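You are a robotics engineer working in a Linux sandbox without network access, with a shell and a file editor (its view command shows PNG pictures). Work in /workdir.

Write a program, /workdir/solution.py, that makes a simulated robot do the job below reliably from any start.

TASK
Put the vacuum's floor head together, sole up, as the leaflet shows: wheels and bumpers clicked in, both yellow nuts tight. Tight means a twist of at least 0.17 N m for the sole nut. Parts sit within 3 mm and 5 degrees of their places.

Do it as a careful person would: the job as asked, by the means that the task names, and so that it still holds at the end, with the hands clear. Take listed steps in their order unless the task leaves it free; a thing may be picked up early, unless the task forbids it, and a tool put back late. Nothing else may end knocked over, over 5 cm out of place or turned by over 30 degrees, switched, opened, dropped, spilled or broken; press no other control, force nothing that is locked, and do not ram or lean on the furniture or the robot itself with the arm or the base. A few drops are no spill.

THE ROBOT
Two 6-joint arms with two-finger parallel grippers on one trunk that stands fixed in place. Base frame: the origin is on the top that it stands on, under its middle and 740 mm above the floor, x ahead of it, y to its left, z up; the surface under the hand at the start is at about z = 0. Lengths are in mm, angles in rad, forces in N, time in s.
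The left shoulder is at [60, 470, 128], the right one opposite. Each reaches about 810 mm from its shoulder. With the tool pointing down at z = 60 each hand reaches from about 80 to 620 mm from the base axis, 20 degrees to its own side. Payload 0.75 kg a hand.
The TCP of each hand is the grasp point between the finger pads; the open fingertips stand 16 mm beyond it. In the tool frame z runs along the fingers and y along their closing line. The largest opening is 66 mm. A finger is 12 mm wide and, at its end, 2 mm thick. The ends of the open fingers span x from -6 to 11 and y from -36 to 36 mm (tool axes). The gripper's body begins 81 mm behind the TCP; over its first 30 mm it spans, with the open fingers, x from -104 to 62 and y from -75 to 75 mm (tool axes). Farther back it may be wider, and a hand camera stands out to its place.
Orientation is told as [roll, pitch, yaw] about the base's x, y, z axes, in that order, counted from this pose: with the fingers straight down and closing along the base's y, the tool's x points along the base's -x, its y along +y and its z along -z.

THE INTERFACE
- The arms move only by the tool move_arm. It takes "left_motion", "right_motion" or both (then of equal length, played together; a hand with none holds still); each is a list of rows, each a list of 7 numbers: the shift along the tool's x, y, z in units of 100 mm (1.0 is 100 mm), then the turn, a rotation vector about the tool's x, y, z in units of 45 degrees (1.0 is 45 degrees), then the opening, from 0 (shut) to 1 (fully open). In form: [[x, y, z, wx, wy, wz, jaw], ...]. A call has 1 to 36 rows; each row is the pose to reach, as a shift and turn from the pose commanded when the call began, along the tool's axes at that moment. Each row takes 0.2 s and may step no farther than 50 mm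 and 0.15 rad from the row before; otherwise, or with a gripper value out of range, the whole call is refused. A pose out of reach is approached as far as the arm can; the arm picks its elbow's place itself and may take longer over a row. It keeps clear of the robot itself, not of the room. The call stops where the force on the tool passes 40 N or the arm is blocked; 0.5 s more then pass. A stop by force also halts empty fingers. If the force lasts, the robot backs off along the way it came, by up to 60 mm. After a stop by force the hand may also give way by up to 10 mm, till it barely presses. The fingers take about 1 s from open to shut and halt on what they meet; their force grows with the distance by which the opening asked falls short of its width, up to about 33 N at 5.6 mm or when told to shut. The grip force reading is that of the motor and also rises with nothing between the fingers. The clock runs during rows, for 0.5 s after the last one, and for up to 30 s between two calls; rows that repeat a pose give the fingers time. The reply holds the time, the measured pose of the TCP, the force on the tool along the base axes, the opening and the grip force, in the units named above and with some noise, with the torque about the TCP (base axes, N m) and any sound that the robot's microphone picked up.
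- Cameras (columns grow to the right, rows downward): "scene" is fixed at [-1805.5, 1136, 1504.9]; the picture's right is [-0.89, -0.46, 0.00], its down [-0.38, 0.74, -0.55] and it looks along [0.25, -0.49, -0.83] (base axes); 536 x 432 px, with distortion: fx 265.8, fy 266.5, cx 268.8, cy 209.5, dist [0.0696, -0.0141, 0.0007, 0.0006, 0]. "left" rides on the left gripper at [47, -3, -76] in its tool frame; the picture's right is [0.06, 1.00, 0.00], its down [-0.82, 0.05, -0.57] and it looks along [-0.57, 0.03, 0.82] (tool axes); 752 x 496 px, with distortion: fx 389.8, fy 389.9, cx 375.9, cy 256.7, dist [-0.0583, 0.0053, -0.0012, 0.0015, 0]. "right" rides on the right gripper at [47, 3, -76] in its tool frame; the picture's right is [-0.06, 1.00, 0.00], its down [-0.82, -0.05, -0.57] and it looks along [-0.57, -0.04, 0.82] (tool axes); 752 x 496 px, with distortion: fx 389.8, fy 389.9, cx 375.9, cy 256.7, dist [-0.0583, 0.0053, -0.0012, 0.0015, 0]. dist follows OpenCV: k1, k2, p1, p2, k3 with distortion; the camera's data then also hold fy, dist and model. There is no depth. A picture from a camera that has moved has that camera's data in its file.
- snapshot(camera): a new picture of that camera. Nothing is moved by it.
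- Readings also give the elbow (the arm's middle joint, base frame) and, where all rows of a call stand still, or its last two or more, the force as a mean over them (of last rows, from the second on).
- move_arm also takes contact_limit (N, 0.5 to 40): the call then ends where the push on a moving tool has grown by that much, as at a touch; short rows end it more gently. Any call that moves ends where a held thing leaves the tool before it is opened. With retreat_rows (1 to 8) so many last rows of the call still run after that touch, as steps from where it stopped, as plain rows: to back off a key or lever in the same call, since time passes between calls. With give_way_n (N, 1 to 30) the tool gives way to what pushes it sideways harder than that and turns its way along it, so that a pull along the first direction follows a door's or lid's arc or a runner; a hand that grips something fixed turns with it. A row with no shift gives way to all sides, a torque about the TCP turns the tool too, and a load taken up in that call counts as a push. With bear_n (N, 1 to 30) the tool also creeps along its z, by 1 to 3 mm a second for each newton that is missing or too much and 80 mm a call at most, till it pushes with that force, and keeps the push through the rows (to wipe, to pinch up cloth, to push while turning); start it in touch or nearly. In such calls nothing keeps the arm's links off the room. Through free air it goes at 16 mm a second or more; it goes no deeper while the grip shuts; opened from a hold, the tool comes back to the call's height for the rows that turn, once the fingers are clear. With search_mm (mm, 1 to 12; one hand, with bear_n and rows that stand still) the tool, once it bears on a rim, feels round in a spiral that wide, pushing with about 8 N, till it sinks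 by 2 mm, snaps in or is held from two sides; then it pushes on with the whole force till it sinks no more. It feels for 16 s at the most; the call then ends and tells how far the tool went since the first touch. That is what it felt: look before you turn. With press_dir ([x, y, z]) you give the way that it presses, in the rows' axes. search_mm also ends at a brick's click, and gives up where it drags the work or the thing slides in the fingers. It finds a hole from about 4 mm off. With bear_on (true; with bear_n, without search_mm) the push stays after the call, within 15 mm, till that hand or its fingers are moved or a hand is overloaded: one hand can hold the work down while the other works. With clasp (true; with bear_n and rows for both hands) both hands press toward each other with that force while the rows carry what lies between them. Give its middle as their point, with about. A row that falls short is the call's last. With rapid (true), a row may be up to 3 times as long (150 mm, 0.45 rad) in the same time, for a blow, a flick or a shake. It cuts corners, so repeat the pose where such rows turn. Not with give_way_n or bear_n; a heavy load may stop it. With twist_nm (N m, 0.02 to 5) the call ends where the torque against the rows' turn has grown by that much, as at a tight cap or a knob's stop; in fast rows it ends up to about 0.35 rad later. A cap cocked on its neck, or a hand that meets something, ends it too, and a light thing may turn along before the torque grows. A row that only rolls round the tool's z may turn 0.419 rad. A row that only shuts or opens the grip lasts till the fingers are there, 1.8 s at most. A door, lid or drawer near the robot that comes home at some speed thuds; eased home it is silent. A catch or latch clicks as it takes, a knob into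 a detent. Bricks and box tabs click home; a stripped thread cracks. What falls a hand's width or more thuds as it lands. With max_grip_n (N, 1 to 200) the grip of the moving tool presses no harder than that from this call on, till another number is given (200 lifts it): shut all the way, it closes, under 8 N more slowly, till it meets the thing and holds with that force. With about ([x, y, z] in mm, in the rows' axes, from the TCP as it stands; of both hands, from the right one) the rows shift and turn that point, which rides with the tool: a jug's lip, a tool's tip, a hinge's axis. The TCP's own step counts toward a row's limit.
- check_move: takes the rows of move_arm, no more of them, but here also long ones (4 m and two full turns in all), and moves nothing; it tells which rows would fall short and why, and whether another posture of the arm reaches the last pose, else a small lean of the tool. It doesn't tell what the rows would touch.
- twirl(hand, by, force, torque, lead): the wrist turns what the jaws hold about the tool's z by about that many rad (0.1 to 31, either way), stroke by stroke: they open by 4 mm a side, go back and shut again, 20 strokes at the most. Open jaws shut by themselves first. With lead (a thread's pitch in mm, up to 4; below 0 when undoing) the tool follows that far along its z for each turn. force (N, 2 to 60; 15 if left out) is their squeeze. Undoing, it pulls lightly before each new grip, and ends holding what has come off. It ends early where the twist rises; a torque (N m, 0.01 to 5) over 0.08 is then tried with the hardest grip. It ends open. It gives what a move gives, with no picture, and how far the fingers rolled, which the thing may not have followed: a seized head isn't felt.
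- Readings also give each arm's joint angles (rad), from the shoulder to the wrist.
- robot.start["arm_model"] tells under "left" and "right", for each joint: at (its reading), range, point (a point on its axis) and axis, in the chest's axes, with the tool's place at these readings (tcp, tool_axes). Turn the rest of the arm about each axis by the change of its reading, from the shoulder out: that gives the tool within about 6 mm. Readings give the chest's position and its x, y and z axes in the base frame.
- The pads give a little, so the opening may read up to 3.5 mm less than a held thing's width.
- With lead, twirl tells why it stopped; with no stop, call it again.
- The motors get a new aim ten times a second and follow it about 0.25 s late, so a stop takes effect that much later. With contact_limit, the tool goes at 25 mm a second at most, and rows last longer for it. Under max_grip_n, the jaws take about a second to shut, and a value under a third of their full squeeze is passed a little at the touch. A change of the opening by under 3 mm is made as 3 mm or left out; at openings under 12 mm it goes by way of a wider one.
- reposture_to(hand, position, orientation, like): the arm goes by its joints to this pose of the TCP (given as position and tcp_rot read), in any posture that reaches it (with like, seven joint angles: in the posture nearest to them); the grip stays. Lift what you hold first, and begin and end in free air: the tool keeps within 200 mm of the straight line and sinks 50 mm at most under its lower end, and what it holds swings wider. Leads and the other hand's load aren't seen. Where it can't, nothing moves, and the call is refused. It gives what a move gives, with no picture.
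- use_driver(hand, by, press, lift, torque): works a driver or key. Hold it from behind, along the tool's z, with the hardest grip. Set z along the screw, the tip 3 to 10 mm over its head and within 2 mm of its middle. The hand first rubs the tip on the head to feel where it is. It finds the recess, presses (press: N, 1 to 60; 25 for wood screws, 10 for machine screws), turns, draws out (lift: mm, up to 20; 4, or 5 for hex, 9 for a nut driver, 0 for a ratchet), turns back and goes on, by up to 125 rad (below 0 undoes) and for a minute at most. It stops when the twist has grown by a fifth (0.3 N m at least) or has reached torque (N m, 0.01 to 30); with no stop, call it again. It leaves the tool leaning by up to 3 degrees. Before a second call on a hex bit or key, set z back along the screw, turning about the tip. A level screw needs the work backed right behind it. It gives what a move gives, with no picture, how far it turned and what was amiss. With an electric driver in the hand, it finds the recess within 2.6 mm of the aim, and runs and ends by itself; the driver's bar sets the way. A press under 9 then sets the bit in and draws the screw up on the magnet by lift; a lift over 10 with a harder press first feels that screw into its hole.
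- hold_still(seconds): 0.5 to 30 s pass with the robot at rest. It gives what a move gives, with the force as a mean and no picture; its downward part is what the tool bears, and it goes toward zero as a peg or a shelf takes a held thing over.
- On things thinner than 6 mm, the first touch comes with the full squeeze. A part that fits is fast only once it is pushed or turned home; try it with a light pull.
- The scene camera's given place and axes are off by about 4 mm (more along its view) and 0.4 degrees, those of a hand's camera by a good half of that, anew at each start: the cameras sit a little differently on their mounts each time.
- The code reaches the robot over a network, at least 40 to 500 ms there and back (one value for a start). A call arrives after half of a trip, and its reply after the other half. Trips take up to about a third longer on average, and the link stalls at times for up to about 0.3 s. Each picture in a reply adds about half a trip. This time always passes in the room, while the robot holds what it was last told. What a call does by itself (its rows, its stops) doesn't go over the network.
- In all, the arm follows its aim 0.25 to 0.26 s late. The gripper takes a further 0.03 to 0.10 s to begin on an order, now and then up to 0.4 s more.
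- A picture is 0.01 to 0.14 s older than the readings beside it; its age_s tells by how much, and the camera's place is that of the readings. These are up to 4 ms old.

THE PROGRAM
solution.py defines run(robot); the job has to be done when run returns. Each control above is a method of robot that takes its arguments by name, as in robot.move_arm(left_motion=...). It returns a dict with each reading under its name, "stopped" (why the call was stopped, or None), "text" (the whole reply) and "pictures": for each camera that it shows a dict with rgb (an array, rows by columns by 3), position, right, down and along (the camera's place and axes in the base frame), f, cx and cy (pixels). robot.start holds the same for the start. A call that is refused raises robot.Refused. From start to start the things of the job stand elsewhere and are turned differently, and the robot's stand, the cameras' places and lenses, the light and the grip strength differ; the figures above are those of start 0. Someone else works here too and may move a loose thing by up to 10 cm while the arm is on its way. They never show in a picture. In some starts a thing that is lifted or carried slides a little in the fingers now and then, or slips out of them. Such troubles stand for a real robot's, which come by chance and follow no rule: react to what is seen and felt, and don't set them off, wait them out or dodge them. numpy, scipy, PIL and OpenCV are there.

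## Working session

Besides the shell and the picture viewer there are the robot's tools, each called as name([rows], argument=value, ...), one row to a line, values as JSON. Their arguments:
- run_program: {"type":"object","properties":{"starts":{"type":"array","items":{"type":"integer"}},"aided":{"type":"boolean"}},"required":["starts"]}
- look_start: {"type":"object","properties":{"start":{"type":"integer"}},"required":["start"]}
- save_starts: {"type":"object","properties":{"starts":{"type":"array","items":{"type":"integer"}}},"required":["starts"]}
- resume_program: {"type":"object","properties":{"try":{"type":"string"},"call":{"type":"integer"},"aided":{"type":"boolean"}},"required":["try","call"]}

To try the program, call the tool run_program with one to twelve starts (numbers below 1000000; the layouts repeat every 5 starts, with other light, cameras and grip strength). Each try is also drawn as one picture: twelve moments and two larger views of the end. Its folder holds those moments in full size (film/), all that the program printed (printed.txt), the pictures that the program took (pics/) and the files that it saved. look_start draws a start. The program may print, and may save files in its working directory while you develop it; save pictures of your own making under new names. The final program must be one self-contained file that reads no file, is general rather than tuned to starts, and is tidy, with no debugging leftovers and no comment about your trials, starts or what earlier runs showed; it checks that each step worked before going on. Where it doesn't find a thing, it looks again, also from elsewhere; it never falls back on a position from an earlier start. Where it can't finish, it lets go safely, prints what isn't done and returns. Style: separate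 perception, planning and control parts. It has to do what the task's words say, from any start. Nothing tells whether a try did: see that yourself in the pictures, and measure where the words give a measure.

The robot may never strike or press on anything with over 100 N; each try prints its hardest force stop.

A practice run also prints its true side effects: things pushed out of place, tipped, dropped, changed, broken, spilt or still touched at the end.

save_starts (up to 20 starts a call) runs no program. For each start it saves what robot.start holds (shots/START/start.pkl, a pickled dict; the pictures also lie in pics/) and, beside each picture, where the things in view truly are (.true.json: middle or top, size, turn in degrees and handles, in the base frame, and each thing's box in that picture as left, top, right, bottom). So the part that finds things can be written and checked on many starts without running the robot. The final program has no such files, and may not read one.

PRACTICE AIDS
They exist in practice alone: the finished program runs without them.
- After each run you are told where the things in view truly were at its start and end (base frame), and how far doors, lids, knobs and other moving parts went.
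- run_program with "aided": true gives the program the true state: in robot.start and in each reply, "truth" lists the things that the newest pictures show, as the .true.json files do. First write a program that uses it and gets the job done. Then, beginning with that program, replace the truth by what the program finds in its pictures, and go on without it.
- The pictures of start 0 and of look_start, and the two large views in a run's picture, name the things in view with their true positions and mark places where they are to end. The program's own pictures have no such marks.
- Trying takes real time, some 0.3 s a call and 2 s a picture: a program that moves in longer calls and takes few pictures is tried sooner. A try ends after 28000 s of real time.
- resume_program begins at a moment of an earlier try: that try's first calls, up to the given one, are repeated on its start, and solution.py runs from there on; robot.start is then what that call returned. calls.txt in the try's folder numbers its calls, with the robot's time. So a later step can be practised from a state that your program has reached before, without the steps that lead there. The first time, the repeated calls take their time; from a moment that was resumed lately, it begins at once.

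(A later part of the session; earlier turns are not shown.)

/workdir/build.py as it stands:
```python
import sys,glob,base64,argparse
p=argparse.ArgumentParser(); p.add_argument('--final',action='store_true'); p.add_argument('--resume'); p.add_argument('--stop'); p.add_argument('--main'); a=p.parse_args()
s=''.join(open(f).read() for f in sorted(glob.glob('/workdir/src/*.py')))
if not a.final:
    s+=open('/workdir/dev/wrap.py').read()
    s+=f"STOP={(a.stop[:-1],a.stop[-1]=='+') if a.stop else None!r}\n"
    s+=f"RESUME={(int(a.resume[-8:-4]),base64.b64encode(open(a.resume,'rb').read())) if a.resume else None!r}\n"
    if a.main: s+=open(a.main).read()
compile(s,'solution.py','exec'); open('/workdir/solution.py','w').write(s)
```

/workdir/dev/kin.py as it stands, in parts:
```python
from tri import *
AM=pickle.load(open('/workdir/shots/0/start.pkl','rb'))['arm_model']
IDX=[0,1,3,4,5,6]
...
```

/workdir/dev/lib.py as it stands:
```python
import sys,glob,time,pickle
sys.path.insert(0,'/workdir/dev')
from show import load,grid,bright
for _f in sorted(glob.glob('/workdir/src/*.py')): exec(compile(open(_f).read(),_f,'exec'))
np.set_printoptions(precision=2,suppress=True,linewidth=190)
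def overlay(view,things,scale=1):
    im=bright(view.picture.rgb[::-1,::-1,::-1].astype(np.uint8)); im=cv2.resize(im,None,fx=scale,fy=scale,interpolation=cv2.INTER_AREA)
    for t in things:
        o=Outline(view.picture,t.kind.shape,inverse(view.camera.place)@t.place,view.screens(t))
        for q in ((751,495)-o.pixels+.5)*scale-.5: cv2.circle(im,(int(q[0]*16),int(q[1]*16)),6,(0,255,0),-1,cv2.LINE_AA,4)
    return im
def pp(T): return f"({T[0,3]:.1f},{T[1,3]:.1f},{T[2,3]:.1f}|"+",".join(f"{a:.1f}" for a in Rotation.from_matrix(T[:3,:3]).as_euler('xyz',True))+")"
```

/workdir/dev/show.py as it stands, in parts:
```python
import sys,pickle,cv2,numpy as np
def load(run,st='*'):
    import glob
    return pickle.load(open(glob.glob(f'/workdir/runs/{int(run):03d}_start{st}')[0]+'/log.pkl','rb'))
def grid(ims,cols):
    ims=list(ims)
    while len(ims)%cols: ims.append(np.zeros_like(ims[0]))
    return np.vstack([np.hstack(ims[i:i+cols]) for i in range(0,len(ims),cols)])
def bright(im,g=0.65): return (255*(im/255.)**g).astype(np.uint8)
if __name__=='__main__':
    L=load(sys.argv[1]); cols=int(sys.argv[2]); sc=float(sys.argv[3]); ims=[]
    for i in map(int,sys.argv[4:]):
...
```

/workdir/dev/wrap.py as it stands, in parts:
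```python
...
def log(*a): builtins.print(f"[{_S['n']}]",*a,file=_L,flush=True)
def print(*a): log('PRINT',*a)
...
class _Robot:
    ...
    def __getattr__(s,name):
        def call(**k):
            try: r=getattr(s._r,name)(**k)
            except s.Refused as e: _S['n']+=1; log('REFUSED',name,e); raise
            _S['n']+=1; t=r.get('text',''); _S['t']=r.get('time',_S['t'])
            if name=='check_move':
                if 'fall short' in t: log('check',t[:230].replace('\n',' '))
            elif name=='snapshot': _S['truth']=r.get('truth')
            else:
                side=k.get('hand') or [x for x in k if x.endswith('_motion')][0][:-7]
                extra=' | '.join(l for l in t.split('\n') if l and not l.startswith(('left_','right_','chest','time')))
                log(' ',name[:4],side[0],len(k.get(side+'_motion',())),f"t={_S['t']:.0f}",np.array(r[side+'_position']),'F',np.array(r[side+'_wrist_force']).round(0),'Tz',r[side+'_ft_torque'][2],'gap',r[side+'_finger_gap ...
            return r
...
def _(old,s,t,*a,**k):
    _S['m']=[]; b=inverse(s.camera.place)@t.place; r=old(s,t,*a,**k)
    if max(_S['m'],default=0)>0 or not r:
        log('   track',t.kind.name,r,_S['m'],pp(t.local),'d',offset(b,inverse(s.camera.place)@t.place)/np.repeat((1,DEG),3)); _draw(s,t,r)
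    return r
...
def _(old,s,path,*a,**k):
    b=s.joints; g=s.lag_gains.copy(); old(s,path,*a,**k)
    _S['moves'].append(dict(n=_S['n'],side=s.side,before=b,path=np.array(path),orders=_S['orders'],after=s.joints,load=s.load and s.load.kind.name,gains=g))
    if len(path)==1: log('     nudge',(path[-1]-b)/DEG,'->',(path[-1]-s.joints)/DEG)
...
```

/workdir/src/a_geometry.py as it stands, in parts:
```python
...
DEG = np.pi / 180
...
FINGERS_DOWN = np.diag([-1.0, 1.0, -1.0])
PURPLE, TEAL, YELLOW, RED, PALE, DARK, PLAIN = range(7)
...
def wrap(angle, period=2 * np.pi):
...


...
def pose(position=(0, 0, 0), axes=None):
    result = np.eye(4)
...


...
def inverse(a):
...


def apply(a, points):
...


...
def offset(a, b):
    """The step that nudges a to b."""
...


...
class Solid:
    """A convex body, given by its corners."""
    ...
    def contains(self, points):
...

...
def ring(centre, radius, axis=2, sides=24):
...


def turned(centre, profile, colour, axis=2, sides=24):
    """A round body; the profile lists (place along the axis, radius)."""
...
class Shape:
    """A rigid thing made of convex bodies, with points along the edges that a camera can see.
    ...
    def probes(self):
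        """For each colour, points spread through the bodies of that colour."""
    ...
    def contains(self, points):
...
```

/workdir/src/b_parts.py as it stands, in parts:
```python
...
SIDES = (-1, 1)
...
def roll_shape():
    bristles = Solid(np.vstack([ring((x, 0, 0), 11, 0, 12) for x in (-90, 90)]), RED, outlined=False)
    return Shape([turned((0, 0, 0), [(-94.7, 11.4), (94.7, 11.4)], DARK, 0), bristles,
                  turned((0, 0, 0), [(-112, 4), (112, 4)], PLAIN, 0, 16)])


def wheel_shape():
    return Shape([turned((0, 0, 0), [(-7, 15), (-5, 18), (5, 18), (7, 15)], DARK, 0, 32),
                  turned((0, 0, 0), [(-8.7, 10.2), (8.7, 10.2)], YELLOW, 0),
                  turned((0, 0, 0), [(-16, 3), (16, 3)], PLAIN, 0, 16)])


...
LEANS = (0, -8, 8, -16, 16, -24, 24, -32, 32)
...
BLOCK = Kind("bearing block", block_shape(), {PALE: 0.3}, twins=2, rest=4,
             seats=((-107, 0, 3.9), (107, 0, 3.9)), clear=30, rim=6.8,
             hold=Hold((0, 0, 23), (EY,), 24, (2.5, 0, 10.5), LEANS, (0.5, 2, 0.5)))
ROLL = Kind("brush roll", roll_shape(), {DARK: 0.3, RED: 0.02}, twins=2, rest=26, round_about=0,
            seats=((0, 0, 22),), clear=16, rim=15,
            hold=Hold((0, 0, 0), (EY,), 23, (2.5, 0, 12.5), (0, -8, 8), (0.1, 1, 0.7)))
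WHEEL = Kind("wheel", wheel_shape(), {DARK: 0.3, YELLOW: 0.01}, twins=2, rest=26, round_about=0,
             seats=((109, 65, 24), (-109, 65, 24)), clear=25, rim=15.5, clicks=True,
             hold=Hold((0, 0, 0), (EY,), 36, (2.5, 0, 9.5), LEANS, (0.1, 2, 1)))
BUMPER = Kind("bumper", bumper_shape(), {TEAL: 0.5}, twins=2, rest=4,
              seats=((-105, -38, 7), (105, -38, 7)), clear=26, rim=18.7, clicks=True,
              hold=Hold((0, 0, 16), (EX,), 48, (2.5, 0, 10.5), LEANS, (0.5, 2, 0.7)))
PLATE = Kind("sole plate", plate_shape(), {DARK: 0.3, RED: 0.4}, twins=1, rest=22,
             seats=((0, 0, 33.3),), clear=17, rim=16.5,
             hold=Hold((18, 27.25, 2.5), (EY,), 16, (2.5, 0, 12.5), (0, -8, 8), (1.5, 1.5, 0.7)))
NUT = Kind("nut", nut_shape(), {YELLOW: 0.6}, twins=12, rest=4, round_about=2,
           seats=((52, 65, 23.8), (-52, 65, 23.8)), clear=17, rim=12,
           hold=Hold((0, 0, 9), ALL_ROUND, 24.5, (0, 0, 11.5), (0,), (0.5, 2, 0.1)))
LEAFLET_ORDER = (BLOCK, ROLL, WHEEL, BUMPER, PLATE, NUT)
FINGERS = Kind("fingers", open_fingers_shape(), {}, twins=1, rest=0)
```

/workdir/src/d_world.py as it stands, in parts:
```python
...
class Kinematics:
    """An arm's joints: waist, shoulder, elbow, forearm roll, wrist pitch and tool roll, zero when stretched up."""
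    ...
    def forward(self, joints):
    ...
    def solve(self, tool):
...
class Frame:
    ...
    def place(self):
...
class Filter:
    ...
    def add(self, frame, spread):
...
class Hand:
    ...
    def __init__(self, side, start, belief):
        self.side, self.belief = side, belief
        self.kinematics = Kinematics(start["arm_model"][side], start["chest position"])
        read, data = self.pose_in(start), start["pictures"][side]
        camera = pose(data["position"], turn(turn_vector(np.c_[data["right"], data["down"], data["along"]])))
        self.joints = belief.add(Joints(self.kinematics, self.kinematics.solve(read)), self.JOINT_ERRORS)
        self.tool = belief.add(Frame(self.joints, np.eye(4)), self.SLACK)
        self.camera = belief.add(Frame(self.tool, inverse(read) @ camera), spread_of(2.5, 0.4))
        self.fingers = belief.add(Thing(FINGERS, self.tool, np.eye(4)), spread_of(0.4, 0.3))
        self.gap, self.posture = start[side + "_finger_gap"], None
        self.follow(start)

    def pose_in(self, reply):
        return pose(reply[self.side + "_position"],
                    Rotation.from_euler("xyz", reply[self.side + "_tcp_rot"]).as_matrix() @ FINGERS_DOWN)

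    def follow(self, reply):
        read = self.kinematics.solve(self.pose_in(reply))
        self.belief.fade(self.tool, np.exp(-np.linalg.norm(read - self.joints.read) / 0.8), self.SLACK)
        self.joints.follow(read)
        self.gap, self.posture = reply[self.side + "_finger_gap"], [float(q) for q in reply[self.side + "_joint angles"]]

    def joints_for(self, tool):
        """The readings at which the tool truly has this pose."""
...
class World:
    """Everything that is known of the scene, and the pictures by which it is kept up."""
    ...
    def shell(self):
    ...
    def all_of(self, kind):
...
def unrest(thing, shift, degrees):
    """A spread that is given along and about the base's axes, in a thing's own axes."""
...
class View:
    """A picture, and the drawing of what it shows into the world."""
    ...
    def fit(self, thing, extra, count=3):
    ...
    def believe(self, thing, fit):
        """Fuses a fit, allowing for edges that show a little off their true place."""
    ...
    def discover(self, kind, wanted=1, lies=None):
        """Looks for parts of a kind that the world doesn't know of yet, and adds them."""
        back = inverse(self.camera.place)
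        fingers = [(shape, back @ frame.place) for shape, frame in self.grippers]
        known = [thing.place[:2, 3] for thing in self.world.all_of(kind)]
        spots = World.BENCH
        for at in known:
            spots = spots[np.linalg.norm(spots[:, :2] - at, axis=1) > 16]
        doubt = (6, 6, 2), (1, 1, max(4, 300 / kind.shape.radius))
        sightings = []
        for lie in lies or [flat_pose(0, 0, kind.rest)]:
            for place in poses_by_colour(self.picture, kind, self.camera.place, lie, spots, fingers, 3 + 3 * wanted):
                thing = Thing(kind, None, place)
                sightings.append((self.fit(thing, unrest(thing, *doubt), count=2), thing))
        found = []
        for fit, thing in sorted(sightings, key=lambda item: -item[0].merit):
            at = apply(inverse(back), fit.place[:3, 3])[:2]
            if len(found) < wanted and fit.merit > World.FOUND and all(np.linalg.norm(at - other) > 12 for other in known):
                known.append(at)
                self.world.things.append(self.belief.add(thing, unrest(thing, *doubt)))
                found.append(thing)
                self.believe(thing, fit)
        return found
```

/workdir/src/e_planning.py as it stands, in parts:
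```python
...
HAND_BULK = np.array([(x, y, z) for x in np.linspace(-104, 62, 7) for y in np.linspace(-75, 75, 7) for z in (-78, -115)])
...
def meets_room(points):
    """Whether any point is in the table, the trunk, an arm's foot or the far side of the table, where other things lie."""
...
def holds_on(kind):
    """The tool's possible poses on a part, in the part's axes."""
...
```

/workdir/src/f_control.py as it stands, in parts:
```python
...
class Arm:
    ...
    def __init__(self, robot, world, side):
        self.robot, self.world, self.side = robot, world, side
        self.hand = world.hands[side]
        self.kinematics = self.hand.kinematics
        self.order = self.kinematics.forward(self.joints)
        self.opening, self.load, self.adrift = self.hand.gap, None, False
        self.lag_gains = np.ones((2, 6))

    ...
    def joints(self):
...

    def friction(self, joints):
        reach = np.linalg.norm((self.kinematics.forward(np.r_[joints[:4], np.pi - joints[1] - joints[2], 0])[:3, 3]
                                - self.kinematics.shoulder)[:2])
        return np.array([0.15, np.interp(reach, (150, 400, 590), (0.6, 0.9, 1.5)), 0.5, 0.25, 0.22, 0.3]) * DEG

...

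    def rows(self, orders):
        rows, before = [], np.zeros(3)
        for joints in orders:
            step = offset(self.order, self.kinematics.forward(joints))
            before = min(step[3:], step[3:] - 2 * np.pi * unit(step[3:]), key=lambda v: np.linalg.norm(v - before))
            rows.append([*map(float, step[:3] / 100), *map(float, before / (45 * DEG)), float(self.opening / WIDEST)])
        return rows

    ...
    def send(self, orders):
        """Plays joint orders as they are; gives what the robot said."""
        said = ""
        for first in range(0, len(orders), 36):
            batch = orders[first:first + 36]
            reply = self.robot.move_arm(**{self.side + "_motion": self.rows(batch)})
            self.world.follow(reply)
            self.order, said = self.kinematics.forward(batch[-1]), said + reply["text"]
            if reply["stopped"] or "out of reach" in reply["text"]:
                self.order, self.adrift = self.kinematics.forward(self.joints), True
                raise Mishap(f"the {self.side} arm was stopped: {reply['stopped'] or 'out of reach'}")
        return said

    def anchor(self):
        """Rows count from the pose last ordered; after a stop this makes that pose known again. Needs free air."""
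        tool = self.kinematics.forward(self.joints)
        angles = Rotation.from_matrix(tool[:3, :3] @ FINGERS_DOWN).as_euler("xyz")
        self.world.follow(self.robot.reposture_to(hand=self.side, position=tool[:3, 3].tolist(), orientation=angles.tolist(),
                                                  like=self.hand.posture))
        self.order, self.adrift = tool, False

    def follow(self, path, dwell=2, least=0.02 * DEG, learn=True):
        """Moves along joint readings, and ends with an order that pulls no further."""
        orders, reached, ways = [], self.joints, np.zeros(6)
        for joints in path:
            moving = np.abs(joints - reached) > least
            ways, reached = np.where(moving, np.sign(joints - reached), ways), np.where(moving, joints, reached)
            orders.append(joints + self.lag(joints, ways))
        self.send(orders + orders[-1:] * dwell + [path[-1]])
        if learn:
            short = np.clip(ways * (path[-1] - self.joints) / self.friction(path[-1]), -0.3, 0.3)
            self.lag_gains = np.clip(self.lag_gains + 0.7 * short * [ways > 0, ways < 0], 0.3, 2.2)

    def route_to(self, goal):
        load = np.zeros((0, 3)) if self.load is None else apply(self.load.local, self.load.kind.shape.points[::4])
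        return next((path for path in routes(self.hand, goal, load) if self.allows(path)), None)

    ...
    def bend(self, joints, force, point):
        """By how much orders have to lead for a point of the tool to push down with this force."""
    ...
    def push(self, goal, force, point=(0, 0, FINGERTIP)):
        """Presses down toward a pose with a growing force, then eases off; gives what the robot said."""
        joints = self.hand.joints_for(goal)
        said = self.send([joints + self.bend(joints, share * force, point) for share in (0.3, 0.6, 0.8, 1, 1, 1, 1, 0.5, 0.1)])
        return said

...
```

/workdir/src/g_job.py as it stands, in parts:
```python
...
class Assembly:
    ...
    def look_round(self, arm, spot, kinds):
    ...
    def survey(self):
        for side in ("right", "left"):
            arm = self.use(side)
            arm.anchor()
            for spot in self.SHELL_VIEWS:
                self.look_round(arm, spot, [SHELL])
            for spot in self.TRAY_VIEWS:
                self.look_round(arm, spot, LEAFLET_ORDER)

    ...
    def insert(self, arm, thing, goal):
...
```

```bash
cd /workdir && grep -v -e "track fingers" runs/009_start0/log.txt | grep -v "^ " | cut -c1-210 | grep -v "track \(nut\|sole\|bumper\)" | head -90
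```

```text
[1]   repo r 0 t=1 [289.7  -9.9 212. ] F [ -4. -10.  -1.] Tz -0.02 gap 66.0 0.0 
[3]   move r 9 t=4 [149.9 -20.6 166.5] F [ -3. -10.  -7.] Tz -0.11 gap 66.0 0.0 right joints allow a turn about the tool's z of: [1.745, -4.189]
[4]    discover shell [0.57, 0.17, 0.17, 0.05, 0.03, 0.04] ['(117.5,-1.4,-0.0|-0.0,0.0,-89.9)'] 5.0s
[6]   move r 20 t=15 [192.8 -76.6 101.1] F [ 2.  4. -1.] Tz 0.05 gap 66.0 0.1 right joints allow a turn about the tool's z of: [3.491, -2.443]
[7]    track shell True [0.56, 0.56] (117.5,-5.1,-0.0|-0.0,0.0,-86.9) d [-2.84  3.91  0.67  0.11  0.78 -0.01]
[9]   move r 15 t=20 [218.7 -64.6 101.9] F [2. 7. 1.] Tz -0.02 gap 66.0 0.2 right joints allow a turn about the tool's z of: [4.538, -1.396]
[10]    track shell True [0.55, 0.55] (117.2,-5.6,-0.0|-0.0,0.0,-86.7) d [-0.06  0.54  0.06  0.27  0.19  0.05]
[12]   move r 17 t=25 [ 146.2 -272.4  184.6] F [ 0. -0. -3.] Tz 0.01 gap 66.0 0.1 right joints allow a turn about the tool's z of: [3.316, -2.618]
[13]    track shell True [0.55, 0.55] (117.4,-6.6,0.0|-0.0,0.0,-87.5) d [-0.62 -3.19  1.02 -0.24 -0.1  -0.07]
[13]    discover bearing block [0.12, 0.06, 0.08, 0.0, 0.05, 0.04, 0.08, 0.08, 0.08] [] 0.6s
[13]    discover brush roll [0.25, 0.26, 0.29, 0.04, 0.17, 0.02] ['(152.0,-250.0,25.7|0.0,0.0,-179.1)'] 2.9s
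[13]    discover wheel [0.13, 0.15, 0.16, 0.06, 0.05, 0.08, 0.15, 0.11, 0.11] [] 0.8s
[13]    discover bumper [0.51, 0.51, 0.49] ['(60.2,-339.3,3.9|-0.3,-0.1,1.5)'] 0.3s
[13]    discover sole plate [0.47, 0.34, 0.39, 0.02, 0.26, 0.12] ['(158.2,-274.4,21.4|0.3,-0.1,0.8)'] 6.7s
[13]    discover nut [0.32, 0.33] ['(218.9,-335.6,3.6|-0.1,-0.1,0.0)', '(139.8,-337.2,3.3|-0.2,-0.1,-0.0)'] 0.1s
[15]   move r 19 t=42 [ 168.6 -287.5  149.4] F [ 3.  5. -1.] Tz -0.03 gap 66.0 0.1 right joints allow a turn about the tool's z of: [2.269, -3.665]
[16]    track shell True [0.48, 0.48] (116.1,-6.2,0.0|0.0,-0.0,-87.3) d [0.1  0.53 0.6  0.04 0.04 0.06]
[16]    track brush roll True [0.34, 0.37] (152.2,-248.3,25.6|0.0,0.2,-179.0) d [ 0.82 -2.37 -0.78  0.04  0.22  0.04]
[16]    discover bearing block [0.07, 0.08, 0.11, 0.03, 0.07, 0.06, 0.06, 0.13, 0.03] [] 0.7s
[16]    discover wheel [0.16, 0.07, 0.16, 0.06, 0.11, 0.07, 0.08, 0.07, 0.12] [] 1.0s
[16]    discover bumper [0.23] [] 0.1s
[18]   move r 33 t=53 [ 126.5 -293.9  144.7] F [ 1.  2. -4.] Tz 0.13 gap 66.0 0.1 right joints allow a turn about the tool's z of: [4.538, -1.396]
[19]    track shell True [0.52, 0.53] (116.4,-6.5,0.0|-0.0,-0.0,-87.3) d [-1.02 -0.56  1.82  0.02  0.22  0.02]
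[19]    track brush roll True [0.46, 0.36] (152.3,-249.4,24.2|0.0,0.1,-179.0) d [-0.54  1.63 -0.65 -0.17 -0.09  0.01]
[19]    discover bearing block [0.06, 0.04, 0.11, 0.08, 0.12, 0.11, 0.05, 0.09, 0.08] [] 0.5s
[19]    discover wheel [0.17, 0.11, 0.1, 0.09, 0.11, 0.1, 0.07, 0.05, 0.06] [] 0.9s
[19]    discover bumper [0.44, 0.4, 0.53, 0.42, 0.54, 0.07] [] 0.4s
[20]   repo l 0 t=57 [300.4 290.1 330.4] F [ 0. -1.  4.] Tz 0.02 gap 66.0 0.1 
[22]   move l 15 t=61 [149.8  19.4 166.9] F [-2.  7. -5.] Tz 0.04 gap 66.0 0.1 left joints allow a turn about the tool's z of: [4.189, -1.745]
[23]    track shell True [0.53, 0.53] (119.2,-6.2,0.0|0.0,-0.0,-87.5) d [ 3.67 -2.    6.03 -2.41 -2.24 -4.26]
[23]    track brush roll False [0.0, 0.0] (153.2,-249.4,23.3|-0.0,0.3,-179.4) d [0. 0. 0. 0. 0. 0.]
[25]   move l 21 t=67 [193.3  73.1 100.7] F [  3. -11.   2.] Tz -0.02 gap 66.0 0.0 left joints allow a turn about the tool's z of: [2.443, -3.665]
[26]    track shell True [0.51, 0.52] (122.3,-6.3,0.0|0.0,-0.0,-87.9) d [ 0.88  2.53 -0.56  0.18 -0.07 -0.  ]
[26]    track brush roll False [0.07, 0.16] (154.4,-249.8,23.3|-0.0,0.3,-179.8) d [0. 0. 0. 0. 0. 0.]
[28]   move l 16 t=73 [215.5  63.5 100.2] F [-0.  4. -3.] Tz -0.06 gap 66.0 0.1 left joints allow a turn about the tool's z of: [1.222, -4.712]
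[29]    track shell True [0.49, 0.49] (123.6,-6.3,0.0|0.0,-0.0,-88.2) d [ 0.04  0.65  0.2   0.25 -0.29 -0.2 ]
[29]    track brush roll False [0.0, 0.0] (154.8,-250.0,23.3|-0.0,0.3,-180.0) d [0. 0. 0. 0. 0. 0.]
[31]   move l 17 t=78 [145.5 272.2 185.5] F [-1. -1. -2.] Tz -0.02 gap 66.0 0.1 left joints allow a turn about the tool's z of: [2.618, -3.316]
[32]    track shell True [0.53, 0.54] (124.3,-6.2,0.0|0.0,-0.0,-88.3) d [0.18 1.82 0.18 0.08 0.   0.16]
[32]    track brush roll False [0.0, 0.0] (155.1,-249.9,23.3|-0.0,0.3,179.9) d [0. 0. 0. 0. 0. 0.]
[32]    discover bearing block [0.49, 0.05, 0.06, 0.12, 0.47, 0.11, 0.05, 0.08, 0.07] ['(38.8,329.4,3.6|0.0,-0.1,87.6)'] 0.6s
[32]    discover wheel [0.31, 0.3, 0.26, 0.24, 0.15, 0.3, 0.18, 0.19] ['(115.1,317.3,26.1|0.0,0.0,91.2)', '(179.8,320.2,25.9|-0.0,-0.3,93.5)'] 0.8s
[32]    discover bumper [0.58, 0.56, 0.19] ['(245.5,318.5,3.5|0.1,0.1,92.6)'] 0.2s
[34]   move l 19 t=85 [165.9 289.6 147.5] F [-1. -1.  0.] Tz -0.03 gap 66.0 0.0 left joints allow a turn about the tool's z of: [3.665, -2.269]
[35]    track shell True [0.48, 0.48] (125.0,-5.9,0.0|0.0,-0.0,-88.4) d [ 1.35  2.38  1.58 -0.02 -0.28  0.28]
[35]    track brush roll False [0.0, 0.0] (155.4,-249.8,23.4|-0.0,0.3,179.9) d [0. 0. 0. 0. 0. 0.]
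[35]    track bearing block False [0.0, 0.0] (40.0,329.9,3.6|-0.0,-0.1,87.6) d [0. 0. 0. 0. 0. 0.]
[35]    track wheel True [0.33, 0.34] (115.7,318.3,26.2|0.0,-0.1,91.6) d [ 0.82 -0.17  0.53  0.02 -0.11  0.39]
[35]    track wheel True [0.31, 0.31] (180.6,321.1,26.0|-0.0,-0.5,93.0) d [ 0.1  -0.01  0.1  -0.   -0.25 -0.42]
[35]    discover bearing block [0.04, 0.07, 0.02, 0.03, 0.09, 0.01] [] 0.3s
[37]   move l 33 t=94 [124.9 295.6 142.6] F [ 2. -1. -3.] Tz -0.05 gap 66.0 0.0 left joints allow a turn about the tool's z of: [1.396, -4.538]
[38]    track shell True [0.51, 0.51] (124.7,-5.6,0.0|0.0,-0.0,-88.3) d [0.11 1.24 0.34 0.15 0.01 0.13]
[38]    track brush roll False [0.0, 0.0] (155.3,-249.5,23.4|-0.0,0.3,179.9) d [0. 0. 0. 0. 0. 0.]
[38]    track bearing block True [0.5, 0.5] (39.4,330.4,3.7|0.0,0.0,87.7) d [0.06 0.41 0.48 0.06 0.08 0.15]
[38]    track wheel True [0.35, 0.35] (115.4,318.5,26.2|0.0,-0.1,91.9) d [ 0.05  0.2   0.11 -0.01 -0.02  0.24]
[38]    track wheel True [0.36, 0.36] (180.3,321.5,25.8|-0.0,-0.7,93.0) d [ 0.17  0.19 -0.25  0.01 -0.19 -0.05]
[38]    discover bearing block [0.52, 0.07, 0.12, 0.13, 0.48, 0.49] ['(41.4,285.4,3.8|-0.1,-0.0,96.8)'] 0.3s
[38] === FIT bearing block (-107, 0, 3.9) real 88s [-0.89  0.69 -0.69  2.23  0.55 -4.29] [ 0.82  0.86 -0.46 -2.65  0.45  0.74]
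[38] choose bearing block [] None
[38] Traceback (most recent call last):
AttributeError: 'NoneType' object has no attribute 'side'

[38] END real 88s cpu 31s
```

```bash
cd /workdir && cat >> dev/lib.py <<'E'
import io
def rundir(run,st='*'): return sorted(glob.glob(f'/workdir/runs/{int(run):03d}_start{st}'))[0]
def loads(b,robot=None):
    class U(pickle.Unpickler):
        def persistent_load(s,k): return robot if k=='robot' else globals()[k]
    return U(io.BytesIO(b)).load()
def ck(run,n,st='*'): return loads(open(rundir(run,st)+f'/ck{n:04d}.pkl','rb').read())
def vw(run,n,st='*'):
    c=pickle.load(open(rundir(run,st)+f'/v{n:04d}.pkl','rb')); c['data']['rgb']=cv2.imdecode(c['data']['rgb'],1); W=loads(c['world']); v=View(W,W.hands[c['side']],c['data']); v.c=c; return v
E
cat > /tmp/t2.py <<'E'
exec(open('/workdir/dev/lib.py').read())
for m in pickle.load(open(rundir(9)+'/moves.pkl','rb')):
    print(m['n'],m['side'][0],'q',m['after'][1:3]/DEG,'lead',(m['orders'][-2]-m['path'][-1])/DEG,'over',(m['after']-m['path'][-1])/DEG)
J=ck(9,38); W=J.world; b=W.all_of(BLOCK)[1]; h=W.hands['left']
for G in list(holds_on(BLOCK))[::9]:
    for T in (b.place@G, W.shell.place@pose(BLOCK.seats[0])@G):
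        print(pp(T),np.linalg.det(T[:3,:3]),h.joints_for(T)/DEG,meets_room(apply(T,HAND_BULK)))
E
python3 /tmp/t2.py
```

```text
3 r q [35.63 57.77] lead [ 0.15 -1.14  0.5   0.25 -0.22  0.3 ] over [ 0.01  1.44  0.42 -0.05  0.06 -0.07]
6 r q [26.89 82.62] lead [-0.15 -0.96  0.5  -0.25 -0.22 -0.3 ] over [-0.07  1.43  0.45 -0.1  -0.06 -0.14]
9 r q [29.01 79.56] lead [ 0.15  1.   -0.5  -0.25 -0.22 -0.3 ] over [-0.17  1.24  0.21  0.04 -0.22 -0.21]
12 r q [  0.57 102.37] lead [-0.15 -0.77  0.5   0.25  0.22  0.3 ] over [-0.07  0.66  0.5   0.16 -0.25  0.13]
15 r q [ -5.95 114.89] lead [-0.15 -0.73  0.5   0.25 -0.22  0.3 ] over [ 0.12  0.68  0.34 -0.05 -0.09  0.3 ]
18 r q [-21.17 126.25] lead [ 0.15  0.65  0.5  -0.25  0.22 -0.3 ] over [ 0.04  0.53  0.42 -0.01 -0.03 -0.06]
22 l q [35.5  57.83] lead [-0.15  1.14 -0.5  -0.25 -0.22 -0.3 ] over [-0.1   1.31  0.5   0.12 -0.39 -0.14]
25 l q [27.16 82.27] lead [ 0.15 -0.96  0.5   0.25 -0.22  0.3 ] over [ 0.1   1.33  0.29 -0.02 -0.22  0.05]
28 l q [29.51 79.17] lead [-0.15  1.   -0.5   0.25 -0.22  0.3 ] over [-0.1   1.34  0.01  0.08  0.18 -0.09]
31 l q [  0.82 102.08] lead [ 0.15 -0.77  0.5  -0.25  0.22 -0.3 ] over [ 0.12  0.74  0.1  -0.2   0.24  0.18]
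34 l q [ -6.16 115.45] lead [ 0.15 -0.73  0.5  -0.25 -0.22 -0.3 ] over [ 0.24  0.5   0.39 -0.    0.02  0.4 ]
37 l q [-21.47 126.89] lead [-0.15  0.65  0.5   0.25  0.22  0.3 ] over [-0.14  0.67  0.33  0.    0.26 -0.11]
(41.7,282.9,37.3|179.9,-0.0,96.8) 1.0000000000000007 [-94.7   -8.33 138.56  -2.27  49.33  -8.27] False
(121.5,104.0,37.4|-180.0,-0.0,-88.3) 1.000000000000002 [ -79.58   23.19  101.38   -2.16   54.81 -168.06] False
(41.1,287.9,37.3|-179.9,0.0,-83.2) 1.0000000000000007 [-95.13  -9.49 139.5   -2.07  49.43 171.18] False
(121.6,99.0,37.4|180.0,0.0,91.7) 1.000000000000002 [-79.67  24.05 100.08  -2.29  55.41  11.92] False
```

```bash
cd /workdir && cat > dev/ed.py <<'E'
def ed(f,*pairs):
    import glob
    p=f if '/' in f else glob.glob(f'/workdir/src/{f}_*.py')[0]; s=open(p).read()
    for a,b in zip(pairs[::2],pairs[1::2]):
        if isinstance(a,tuple):
            i=s.index(a[0]); j=s.index(a[1],i+1) if a[1] else len(s); s=s[:i]+b+s[j:]
        else:
            assert a in s,('missing',a); s=s.replace(a,b)
    open(p,'w').write(s)
E
python3 - <<'E'
exec(open('/workdir/dev/ed.py').read())
ed('b','24, (2.5, 0, 10.5), LEANS','24, (5.7, 0, 10.5), LEANS',
('    bristles = Solid','def wheel_shape'),'''    bristles = [Solid(np.vstack([ring((s * x, 0, 0), 11, 0, 12) for x in (45, 90)]), RED, outlined=False) for s in SIDES]
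    return Shape([turned((0, 0, 0), [(-94.7, 11.4), (94.7, 11.4)], DARK, 0), *bristles,
                  turned((0, 0, 0), [(-112, 4), (112, 4)], PLAIN, 0, 16)])


''')
ed('d',('        for fit, thing in sorted(sightings',None),'''        for fit, thing in sorted(sightings, key=lambda item: -item[0].merit):
            if len(found) < wanted and fit.merit > World.FOUND and self.world.has_room(kind, inverse(back) @ fit.place):
                self.world.things.append(self.belief.add(thing, unrest(thing, *doubt)))
                found.append(thing)
                self.believe(thing, fit)
        return found


''','''    def follow(self, reply):
        for hand''','''    def has_room(self, kind, place):
        """Whether a part could lie at this place without being inside a known one."""
        points = apply(place, kind.shape.probes[next(iter(kind.colours))])
        return all(thing.kind.shape.contains(apply(inverse(thing.place), points)).mean() < 0.06 for thing in self.things)

    def follow(self, reply):
        for hand''')
ed('f',('    def friction(','    def rows('),'''    def lead(self, joints, ways=0):
        """By how much an order has to lead for each joint to get there going up (1), down (-1), or to stay (0)."""
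        upper, fore, _ = self.kinematics.lengths
        forearm = fore * np.sin(joints[1] + joints[2])
        reach = upper * np.sin(joints[1]) + forearm
        sag = np.array([0, 0.0029 * reach, 0.0012 * forearm, 0, 0, 0]) * DEG
        friction = np.array([0.15, 0.3 + 0.0016 * reach, 0.47, 0.25, 0.15, 0.25]) * DEG
        return ways * friction - sag + (1 + ways) / 2 * self.trims[0] + (1 - ways) / 2 * self.trims[1]

''','self.lag_gains = np.ones((2, 6))','self.trims = np.zeros((2, 6))',
('            orders.append(joints + self.lag','    def route_to'),'''            orders.append(joints + self.lead(joints, ways))
        self.send(orders + orders[-1:] * dwell + [path[-1] + self.lead(path[-1])])
        if learn:
            short = np.clip(path[-1] - self.joints, -0.3 * DEG, 0.3 * DEG)
            self.trims = np.clip(self.trims + 0.7 * short * [ways > 0, ways < 0], -0.7 * DEG, 0.7 * DEG)

''',"        tool = self.kinematics.forward(self.joints)\n        angles","        tool = self.kinematics.forward(self.joints + self.lead(self.joints))\n        angles",
"        said = self.send([joints + self.bend(joints, share * force, point) for share in (0.3, 0.6, 0.8, 1, 1, 1, 1, 0.5, 0.1)])\n        return said",
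"        rest, bend = joints + self.lead(joints), self.bend(joints, force, point)\n        return self.send([rest + share * bend for share in (0.3, 0.6, 0.8, 1, 1, 1)]) + self.send([rest + share * bend for share in (0.5, 0.1)])",
"self.order, self.adrift = self.kinematics.forward(self.joints), True","self.order, self.adrift = self.kinematics.forward(self.joints + self.lead(self.joints)), True")
ed('g',"self.look_round(arm, spot, LEAFLET_ORDER)","self.look_round(arm, spot, (BUMPER, NUT, PLATE, BLOCK, WHEEL, ROLL))")
ed('/workdir/dev/wrap.py',"('left_','right_','chest','time')","('left_','right_','chest','time','left joints','right joints')","g=s.lag_gains.copy()","g=s.trims.copy()",
"if max(_S['m'],default=0)>0 or not r:","if t.kind is not FINGERS and max(_S['m'],default=0)>0:")
E
cat > lg.sh <<'E'
#!/bin/bash
# lg.sh run from to [grep pattern] ; run may be 012 or 012_start3
f=$(ls -d /workdir/runs/$1* | head -1)/log.txt
awk -v a=$2 -v b=$3 -F'[][]' '{n=$2+0; if($0!~/^\[/ || (n>=a && n<=b)) print}' $f | grep -E "${4:-.}" | sed -E 's/ +/ /g; s/\[ /[/g; s/\. / /g; s/\.\]/]/g; s/-0\.0([,|)])/0\1/g; s/bearing //; s/brush //; s/True //' | cut -c1-${5:-230}
E
chmod +x lg.sh
cat > ov.py <<'E'
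import sys,glob,cv2,numpy as np
sys.path.insert(0,'/workdir/dev'); from show import grid
d=sorted(glob.glob(f'/workdir/runs/{sys.argv[1]}*'))[0]; cols=int(sys.argv[2]); sc=float(sys.argv[3].rstrip('c')); ims=[]
for n in sys.argv[4:]:
    im=cv2.imread(f'{d}/o{int(n):04d}.jpg')
    if sys.argv[3].endswith('c'): im=im[176:,176:576].copy(); cv2.putText(im,n,(4,18),0,.6,(0,255,255),1)
    ims.append(cv2.resize(im,None,fx=sc,fy=sc,interpolation=cv2.INTER_AREA if sc<1 else cv2.INTER_CUBIC))
cv2.imwrite('/workdir/v/a.png',grid(ims,cols))
E
python3 build.py --stop "wheel+"
```

```text
(no output)
```

run_program(starts=[0], aided=true)

```text
start 0: the program ran to its end; ended at 273 s after 135 calls; force stops 0; side effects: none; picture: runs/010_start0/film.png
truly, at the start (base frame, mm): floor head shell middle [162.0, -5.0, 18.0], turned -88.0 degrees; brush roll middle [141.0, 234.0, 26.0], turned 3.0 degrees; sole plate middle [164.0, -252.0, 19.0], turned 0.0 degrees; rubber bumper middle [247.0, 318.0, 16.0], turned -87.0 degrees; floor head leaflet middle [464.0, 52.0, 133.0], turned -85.0 degrees; yellow tea towel middle [454.0, 401.0, 28.0], its own corners [[438.0, 371.0, 1.0], [396.0, 317.0, 8.0], [480.0, 339.0, 1.0], [473.0, 569.0, 1.0]], 21% lying open; sole plate tray middle [164.0, -271.0, 11.0], turned -90.0 degrees; brush roll tray middle [139.0, 278.0, 15.0], turned -87.0 degrees; orange t-shirt middle [424.0, -354.0, 35.0], its own corners (two of the hem, then the upper outer ends) [[322.0, -374.0, 2.0], [415.0, -390.0, 2.0], [498.0, -423.0, 3.0], [388.0, -259.0, 1.0]], the middle of its top edge [527.0, -322.0, 9.0], 23% lying open
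truly, at the end (base frame, mm): floor head shell middle [162.0, -7.0, 18.0], turned -88.0 degrees; bearing block middle [129.0, -115.0, 19.0], turned 92.0 degrees; bearing block middle [123.0, 99.0, 19.0], turned -88.0 degrees; brush roll middle [141.0, 234.0, 26.0], turned 3.0 degrees; sole plate middle [164.0, -252.0, 19.0], turned 0.0 degrees; rear wheel middle [116.0, 317.0, 26.0], turned -87.0 degrees; rear wheel middle [181.0, 320.0, 26.0], turned -87.0 degrees; sole nut middle [224.0, -339.0, 11.0], turned 90.0 degrees; rubber bumper middle [247.0, 318.0, 16.0], turned -87.0 degrees; brush roll tray middle [139.0, 278.0, 15.0], turned -87.0 degrees; sole plate tray middle [164.0, -271.0, 11.0], turned -90.0 degrees; orange t-shirt middle [424.0, -354.0, 35.0], its own corners (two of the hem, then the upper outer ends) [[322.0, -374.0, 2.0], [415.0, -390.0, 2.0], [498.0, -423.0, 3.0], [388.0, -259.0, 1.0]], the middle of its top edge [527.0, -322.0, 9.0], 23% lying open; floor head leaflet middle [464.0, 52.0, 133.0], turned -85.0 degrees; yellow tea towel middle [454.0, 401.0, 28.0], its own corners [[438.0, 371.0, 1.0], [396.0, 317.0, 8.0], [480.0, 339.0, 1.0], [473.0, 569.0, 1.0]], 21% lying open; roller tray middle [363.0, 117.0, -314.0], turned -90.0 degrees
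 MAIN(job): job.build()
                   ~~~~~~~~~^^
  File "solution.py", line 1367, in build
    self.fit(kind, seat)
    ~~~~~~~~^^^^^^^^^^^^
  File "solution.py", line 1413, in <lambda>
    old=getattr(cls,name); setattr(cls,name,lambda s,*a,**k:f(old,s,*a,**k))
                                                            ~^^^^^^^^^^^^^^
  File "solution.py", line 1447, in _
    return old(s,kind,seat,*a,**k)
  File "solution.py", line 1355, in fit
    self.pick(arm, thing, option.hold)
    ~~~~~~~~~^^^^^^^^^^^^^^^^^^^^^^^^^
  File "solution.py", line 1267, in pick
    raise Mishap(f"the {kind.name} is no longer where it was")
<run_path>.Mishap: the brush roll is no longer where it was
```

```bash
cd /workdir && ./lg.sh 010 38 85; ./lg.sh 010 86 999 "PRINT|===|choose|Mishap|END|check"
```

```text
[38] track shell [0.51, 0.51] (124.4,-6.0,0.0|0.0,0.0,-88.5) d [0.48 0.3 0.97 0.18 -0.06 0.02]
[38] track block [0.51, 0.52] (39.8,330.0,3.9|0,0.0,87.3) d [0 0.46 0.72 0.07 0.02 0.37]
[38] track wheel [0.35, 0.35] (115.9,317.9,26.4|0.0,0.1,90.9) d [0.05 0.05 0.04 -0 -0.03 0.19]
[38] track wheel [0.35, 0.36] (180.6,320.7,26.2|0.0,-0.2,92.7) d [0.14 0.24 -0.04 0.01 -0.06 0.12]
[38] track roll [0.36, 0.35] (151.3,210.7,21.1|0,-0.1,2.6) d [-0.78 0.11 -0.77 -0.06 0.31 -0 ]
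[38] discover block [0.5, 0.08, 0.47, 0.13, 0.14, 0.09] ['(42.0,284.8,4.0|0.0,0.0,97.0)'] 0.4s
[38] === FIT block (-107, 0, 3.9) real 114s [-0.96 0.76 -0.76 2.34 0.48 -4.26] [0.73 0.79 -0.36 -2.47 0.48 0.84]
[40] choose block [0.02 0.51 3.75 5.71 6.73 7.37] ('left', np.float64(0.02), '(-5.7,0.0,33.5|180.0,0.0,0.0)', '(-107.0,0.0,3.9|0.0,0.0,180.0)')
[42] move l 22 t=113 [39.3 281.3 71.4] F [1 -4 -1] Tz 0.0 gap 66.0 0.1 
[43] track block [0.55, 0.55] (42.4,284.6,4.5|0.2,0.4,97.6) d [-0.4 -0.44 0.55 0.12 0.41 0.62]
[44] move l 6 t=116 [39.7 281.6 58.3] F [0 -1 -4] Tz 0.04 gap 37.9 0.0 
[45] move l 8 t=118 [40.9 282.9 37.4] F [0 -1 -1] Tz -0.07 gap 37.9 0.1 
[46] track block [0.55, 0.55] (42.5,284.6,4.4|0.0,0.1,97.8) d [-0 -0.25 -0.24 -0.09 -0.32 0.17]
[47] move l 4 t=120 [40.5 280.3 38.2] F [-2 1 0] Tz -0.05 gap 37.9 0.0 
[47] nudge [0.03 0.38 -0.32 -0.09 0.04 -0.15] -> [0.07 0.06 0.13 -0.05 0.04 0.26]
[48] move l 4 t=122 [40.6 281.3 38.1] F [-2 -2 0] Tz -0.03 gap 37.9 0.0 
[48] nudge [0.07 0.06 0.13 -0.05 0.04 0.26] -> [0.01 0.09 0.09 0.01 -0.18 -0.17]
[49] move l 2 t=124 [40.8 281.3 38.1] F [-2 -2 1] Tz -0.04 gap 22.8 33.1 
[50] move l 9 t=126 [40 282 67.1] F [-2 -2 -1] Tz -0.02 gap 22.8 32.8 
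[52] move l 17 t=131 [121.5 95.6 78.1] F [0 -3 -1] Tz -0.01 gap 22.8 32.9 
[53] track shell [0.49, 0.5] (124.7,-5.9,0.0|0.0,0.0,-88.5) d [-0.54 0.05 -0.57 -0.09 0.18 -0 ]
[53] track block [0.59, 0.6] (5.9,0.1,34.4|-179.8,0.3,-0.1) d [0.1 -0.17 -0.26 0.31 -0.35 -0.17]
[54] move l 6 t=134 [121 96.6 72.5] F [1 -4 1] Tz 0.0 gap 22.8 33.0 
[55] move l 8 t=136 [120.2 97.2 48.7] F [-1 2 -3] Tz -0.01 gap 22.8 32.9 
[56] track shell [0.49, 0.49] (124.8,-5.9,0.0|0.0,0.0,-88.5) d [-0.29 -0.17 0.06 -0.13 -0.04 -0.04]
[56] track block [0.54, 0.57] (5.9,0.1,34.6|-179.9,0.4,-0.2) d [0.04 -0.04 -0.09 -0.1 -0.12 0.06]
[57] move l 4 t=139 [121.3 97.8 47.6] F [0 0 -3] Tz 0.01 gap 22.8 33.1 
[57] nudge [0.23 -0.52 0.63 -0.18 -0.98 0.5 ] -> [-0.01 -0.22 -0.06 -0 0.02 0.12]
[58] move l 4 t=140 [121.4 96.6 49.5] F [3 -8 0] Tz -0.07 gap 22.8 33.0 
[58] nudge [-0.01 -0.22 -0.06 -0 0.02 0.12] -> [-0.04 -0.01 0.04 0.09 0.09 -0.07]
[59] move l 4 t=142 [121.4 99 47.5] F [-1 5 -3] Tz -0.01 gap 22.8 33.1 
[59] nudge [-0.04 -0.01 0.04 0.09 0.09 -0.07] -> [0.06 -0.02 -0.38 -0.27 0.18 0.22]
[60] move l 4 t=144 [121.2 98.6 48.6] F [-0 -0 -2] Tz 0.0 gap 22.8 33.1 
[60] nudge [0.06 -0.02 -0.38 -0.27 0.18 0.22] -> [-0.16 0.04 -0.23 0.3 -0.02 -0.3 ]
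[61] move l 4 t=145 [121.6 97.2 49.6] F [1 -1 -1] Tz -0.05 gap 22.8 33.2 
[61] nudge [-0.16 0.04 -0.23 0.3 -0.02 -0.3 ] -> [-0.07 0.03 0.01 0.06 -0.03 -0.09]
[62] move l 6 t=147 [121 98.8 44.6] F [-2 6 -4] Tz 0.02 gap 22.8 33.1 
[62] PRINT entry 0 -2.2
[63] move l 6 t=149 [121.6 98 39.5] F [1 -1 -2] Tz 0.03 gap 22.8 33.2 
[63] PRINT down [0.5 -0.3 -0.6]
[64] move l 6 t=151 [121.4 97.6 39.4] F [1 -4 2] Tz -0.02 gap 22.8 32.6 
[65] move l 2 t=152 [121.4 97.6 39.5] F [2 -7 -1] Tz -0.02 gap 22.8 33.2 
[65] PRINT pushed 4 [0 -0.1 -0.6]
[66] move l 2 t=154 [121.3 97.7 39.5] F [2 -6 -3] Tz -0.05 gap 32.9 0.0 
[67] move l 9 t=156 [120.6 96.9 70.5] F [1 -6 -0] Tz -0.01 gap 32.9 0.2 
[68] move l 2 t=158 [120.6 97 70.5] F [0 -5 0] Tz -0.03 gap 65.8 0.0 
[69] track shell [0.5, 0.51] (124.7,-5.4,0.0|0.0,0.0,-88.6) d [-0.68 -0.03 0.07 0.07 0.05 -0.07]
[69] track block [0.63, 0.63] (-106.7,0.1,3.5|-0.4,-0.1,-179.9) d [-0.2 0.03 0.26 -0.47 0.01 -0.02]
[69] PRINT RESULT block [-0.3 -0.1 -0.4 -0.4 -0.1 0.1]
[69] === FIT block (107, 0, 3.9) real 162s [-0.95 0.75 -0.77 2.36 0.46 -4.24] [0.71 0.79 -0.37 -2.46 0.47 0.84]
[71] choose block [0.55 0.57 0.6 0.79 1 1.1 ] ('left', np.float64(0.55), '(-7.1,0.0,32.6|180.0,-8.0,0.0)', '(0.0,150.0,0.0|0.0,0.0,0.0)')
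[73] move l 16 t=164 [35.2 326.2 70.4] F [-1 -2 0] Tz 0.05 gap 65.8 0.0 
[74] track block [0.54, 0.54] (40.5,329.6,4.3|0.1,0.3,87.5) d [-0.66 -0.06 0.77 0.16 0.41 0.2 ]
[75] move l 7 t=167 [35.1 324 58.3] F [1 -2 -5] Tz -0.01 gap 37.8 0.2 
[76] move l 8 t=169 [35.3 324.2 37.1] F [-1 -1 -4] Tz -0.03 gap 37.8 0.1 
[77] track block [0.52, 0.52] (40.6,329.6,4.2|0,0.4,87.6) d [-0.02 -0.16 -0.09 -0.11 0.08 0.07]
[78] move l 4 t=171 [36.6 324.7 36.5] F [1 -1 -6] Tz -0.04 gap 37.8 0.2 
[78] nudge [0.22 -0.07 0.28 0.07 -0.2 0.2 ] -> [-0.38 -0.04 0.11 0.18 -0.08 -0.53]
[79] move l 4 t=173 [36.1 325.2 36.1] F [1 -2 -5] Tz 0.0 gap 37.8 0.1 
[79] nudge [-0.38 -0.04 0.11 0.18 -0.08 -0.53] -> [0.45 -0.11 0.07 -0.36 -0.05 0.66]
[80] move l 2 t=174 [35.9 325.2 36.2] F [0 -1 0] Tz 0.0 gap 22.8 32.6 
[81] move l 9 t=177 [35 324.4 67.4] F [0 -3 2] Tz -0.04 gap 22.8 33.6 
[83] move l 36 t=185 [274.6 7.7 58.4] F [1 -3 5] Tz -0.03 gap 22.8 33.0 
[84] move l 4 t=187 [274.9 7.4 51.3] F [-0 2 -2] Tz 0.02 gap 22.8 32.5 
[85] track shell [0.57, 0.57] (124.7,-5.2,0.0|0.0,0.0,-88.6) d [-0.27 -0.1 0.03 -0.21 0.08 0.04]
[85] track block [0.26, 0.26] (2.3,0,33.6|-179.3,-7.8,0) d [-0.23 0.16 -0.26 0.36 -0.28 0.07]
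 File "solution.py", line 1457, in run
 MAIN(job)
 ~~~~^^^^^
 File "solution.py", line 1461, in MAIN
 def MAIN(job): job.build()
 ~~~~~~~~~^^
 File "solution.py", line 1367, in build
 self.fit(kind, seat)
 ~~~~~~~~^^^^^^^^^^^^
 File "solution.py", line 1413, in <lambda>
 old=getattr(cls,name); setattr(cls,name,lambda s,*a,**k:f(old,s,*a,**k))
 ~^^^^^^^^^^^^^^
 File "solution.py", line 1447, in _
 return old(s,kind,seat,*a,**k)
 File "solution.py", line 1355, in fit
 self.pick(arm, thing, option.hold)
 ~~~~~~~~~^^^^^^^^^^^^^^^^^^^^^^^^^
 File "solution.py", line 1267, in pick
 raise Mishap(f"the {kind.name} is no longer where it was")
<run_path>.Mishap: the roll is no longer where it was
[94] choose block [0.01 0.22 0.23 0.72 2.9 4.02] ('right', np.float64(0.01), '(-5.7,0.0,33.5|180.0,0.0,0.0)', '(107.0,0.0,3.9|0.0,0.0,0.0)')
[121] PRINT entry 0 -1.7
[122] PRINT down [0.4 0.4 0.9]
[124] PRINT pushed 4 [1.4 0.2 -0.4]
[128] PRINT RESULT block [0.8 0.1 -0.4 0.4 -0.7 0.1]
[128] === FIT roll (0, 0, 22) real 258s [-1 0.73 -0.77 2.34 0.44 -4.31] [0.72 0.75 -0.36 -2.47 0.49 0.85]
[132] choose roll [0.04 0.11 0.25 0.29 0.31 0.36] ('left', np.float64(0.04), '(2.5,0.0,12.5|180.0,0.0,180.0)', '(0.0,0.0,22.0|0.0,0.0,0.0)')
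 raise Mishap(f"the {kind.name} is no longer where it was")
<run_path>.Mishap: the roll is no longer where it was
[135] END real 265s cpu 50s
```

```bash
cd /workdir && cat > /tmp/t3.py <<'E'
exec(open('/workdir/dev/lib.py').read())
st=pickle.load(open('/workdir/shots/0/start.pkl','rb'))
K={s:Kinematics(st['arm_model'][s],st['chest position']) for s in ('left','right')}
print(K['left'].lengths,K['right'].lengths)
for run in (8,7,5):
  D=[];E=[]
  for l in load(run):
    s=l['side']; r=l['read']; T=pose(r[s+'_position'],Rotation.from_euler('xyz',r[s+'_tcp_rot']).as_matrix()@FINGERS_DOWN)
    g=-1 if s=='left' else 1; q=np.array(r[s+'_joint angles'])[[0,1,3,4,5,6]]*[g,1,1,g,1,g]+[0,.1974,-.1974,0,0,0]
    D.append((K[s].solve(T)-q)/DEG); E.append(offset(K[s].forward(q),T)/np.repeat((1,DEG),3))
  print(run,len(D),np.mean(D,0),np.std(D,0),np.mean(E,0),np.std(E,0))
L=load(8)
s='left' if L[0]['side']=='right' else 'right'
for l in L[2:8]: print(l['read'][s+'_position'],l['read'][s+'_tcp_rot'],l['read'][s+'_joint angles'])
for n in (74,77,85):
    h=vw(10,n).world.hands['left']; print((h.joints.read-(np.array(h.posture)[[0,1,3,4,5,6]]*[-1,1,1,-1,1,-1]+[0,.1974,-.1974,0,0,0]))/DEG)
E
python3 /tmp/t3.py; ./lg.sh 010 30 38 roll; python3 ov.py 010 3 0.8 32 35 38 56 85 135
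```

```text
[305.84 300.01 199.81] [305.87 299.99 199.72]
8 50 [-0.01 -0.1   0.09 -0.02 -0.04 -0.02] [0.05 0.05 0.06 0.04 0.06 0.05] [ 0.21 -0.17 -0.25  0.   -0.05 -0.02] [0.26 0.3  0.31 0.05 0.05 0.07]
[32] discover roll [0.49, 0.48, 0.47, 0.04, 0.17, 0.08] ['(150.4,211.6,23.8|0,0.0,2.4)'] 3.1s
[35] track roll [0.36, 0.41] (152.5,210.3,21.8|0,-0.4,2.6) d [1.34 -1.89 -2.09 -0.01 -0.4 0.22]
[38] track roll [0.36, 0.35] (151.3,210.7,21.1|0,-0.1,2.6) d [-0.78 0.11 -0.77 -0.06 0.31 -0 ]
<run_path>.Mishap: the roll is no longer where it wasTraceback (most recent call last):
  File "/tmp/t3.py", line 7, in <module>
    for l in load(run):
             ~~~~^^^^^
  File "/workdir/dev/show.py", line 4, in load
    return pickle.load(open(glob.glob(f'/workdir/runs/{int(run):03d}_start{st}')[0]+'/log.pkl','rb'))
                       ~~~~^^^^^^^^^^^^^^^^^^^^^^^^^^^^^^^^^^^^^^^^^^^^^^^^^^^^^^^^^^^^^^^^^^^^^^^^^
FileNotFoundError: [Errno 2] No such file or directory: '/workdir/runs/007_start6/log.pkl'
```

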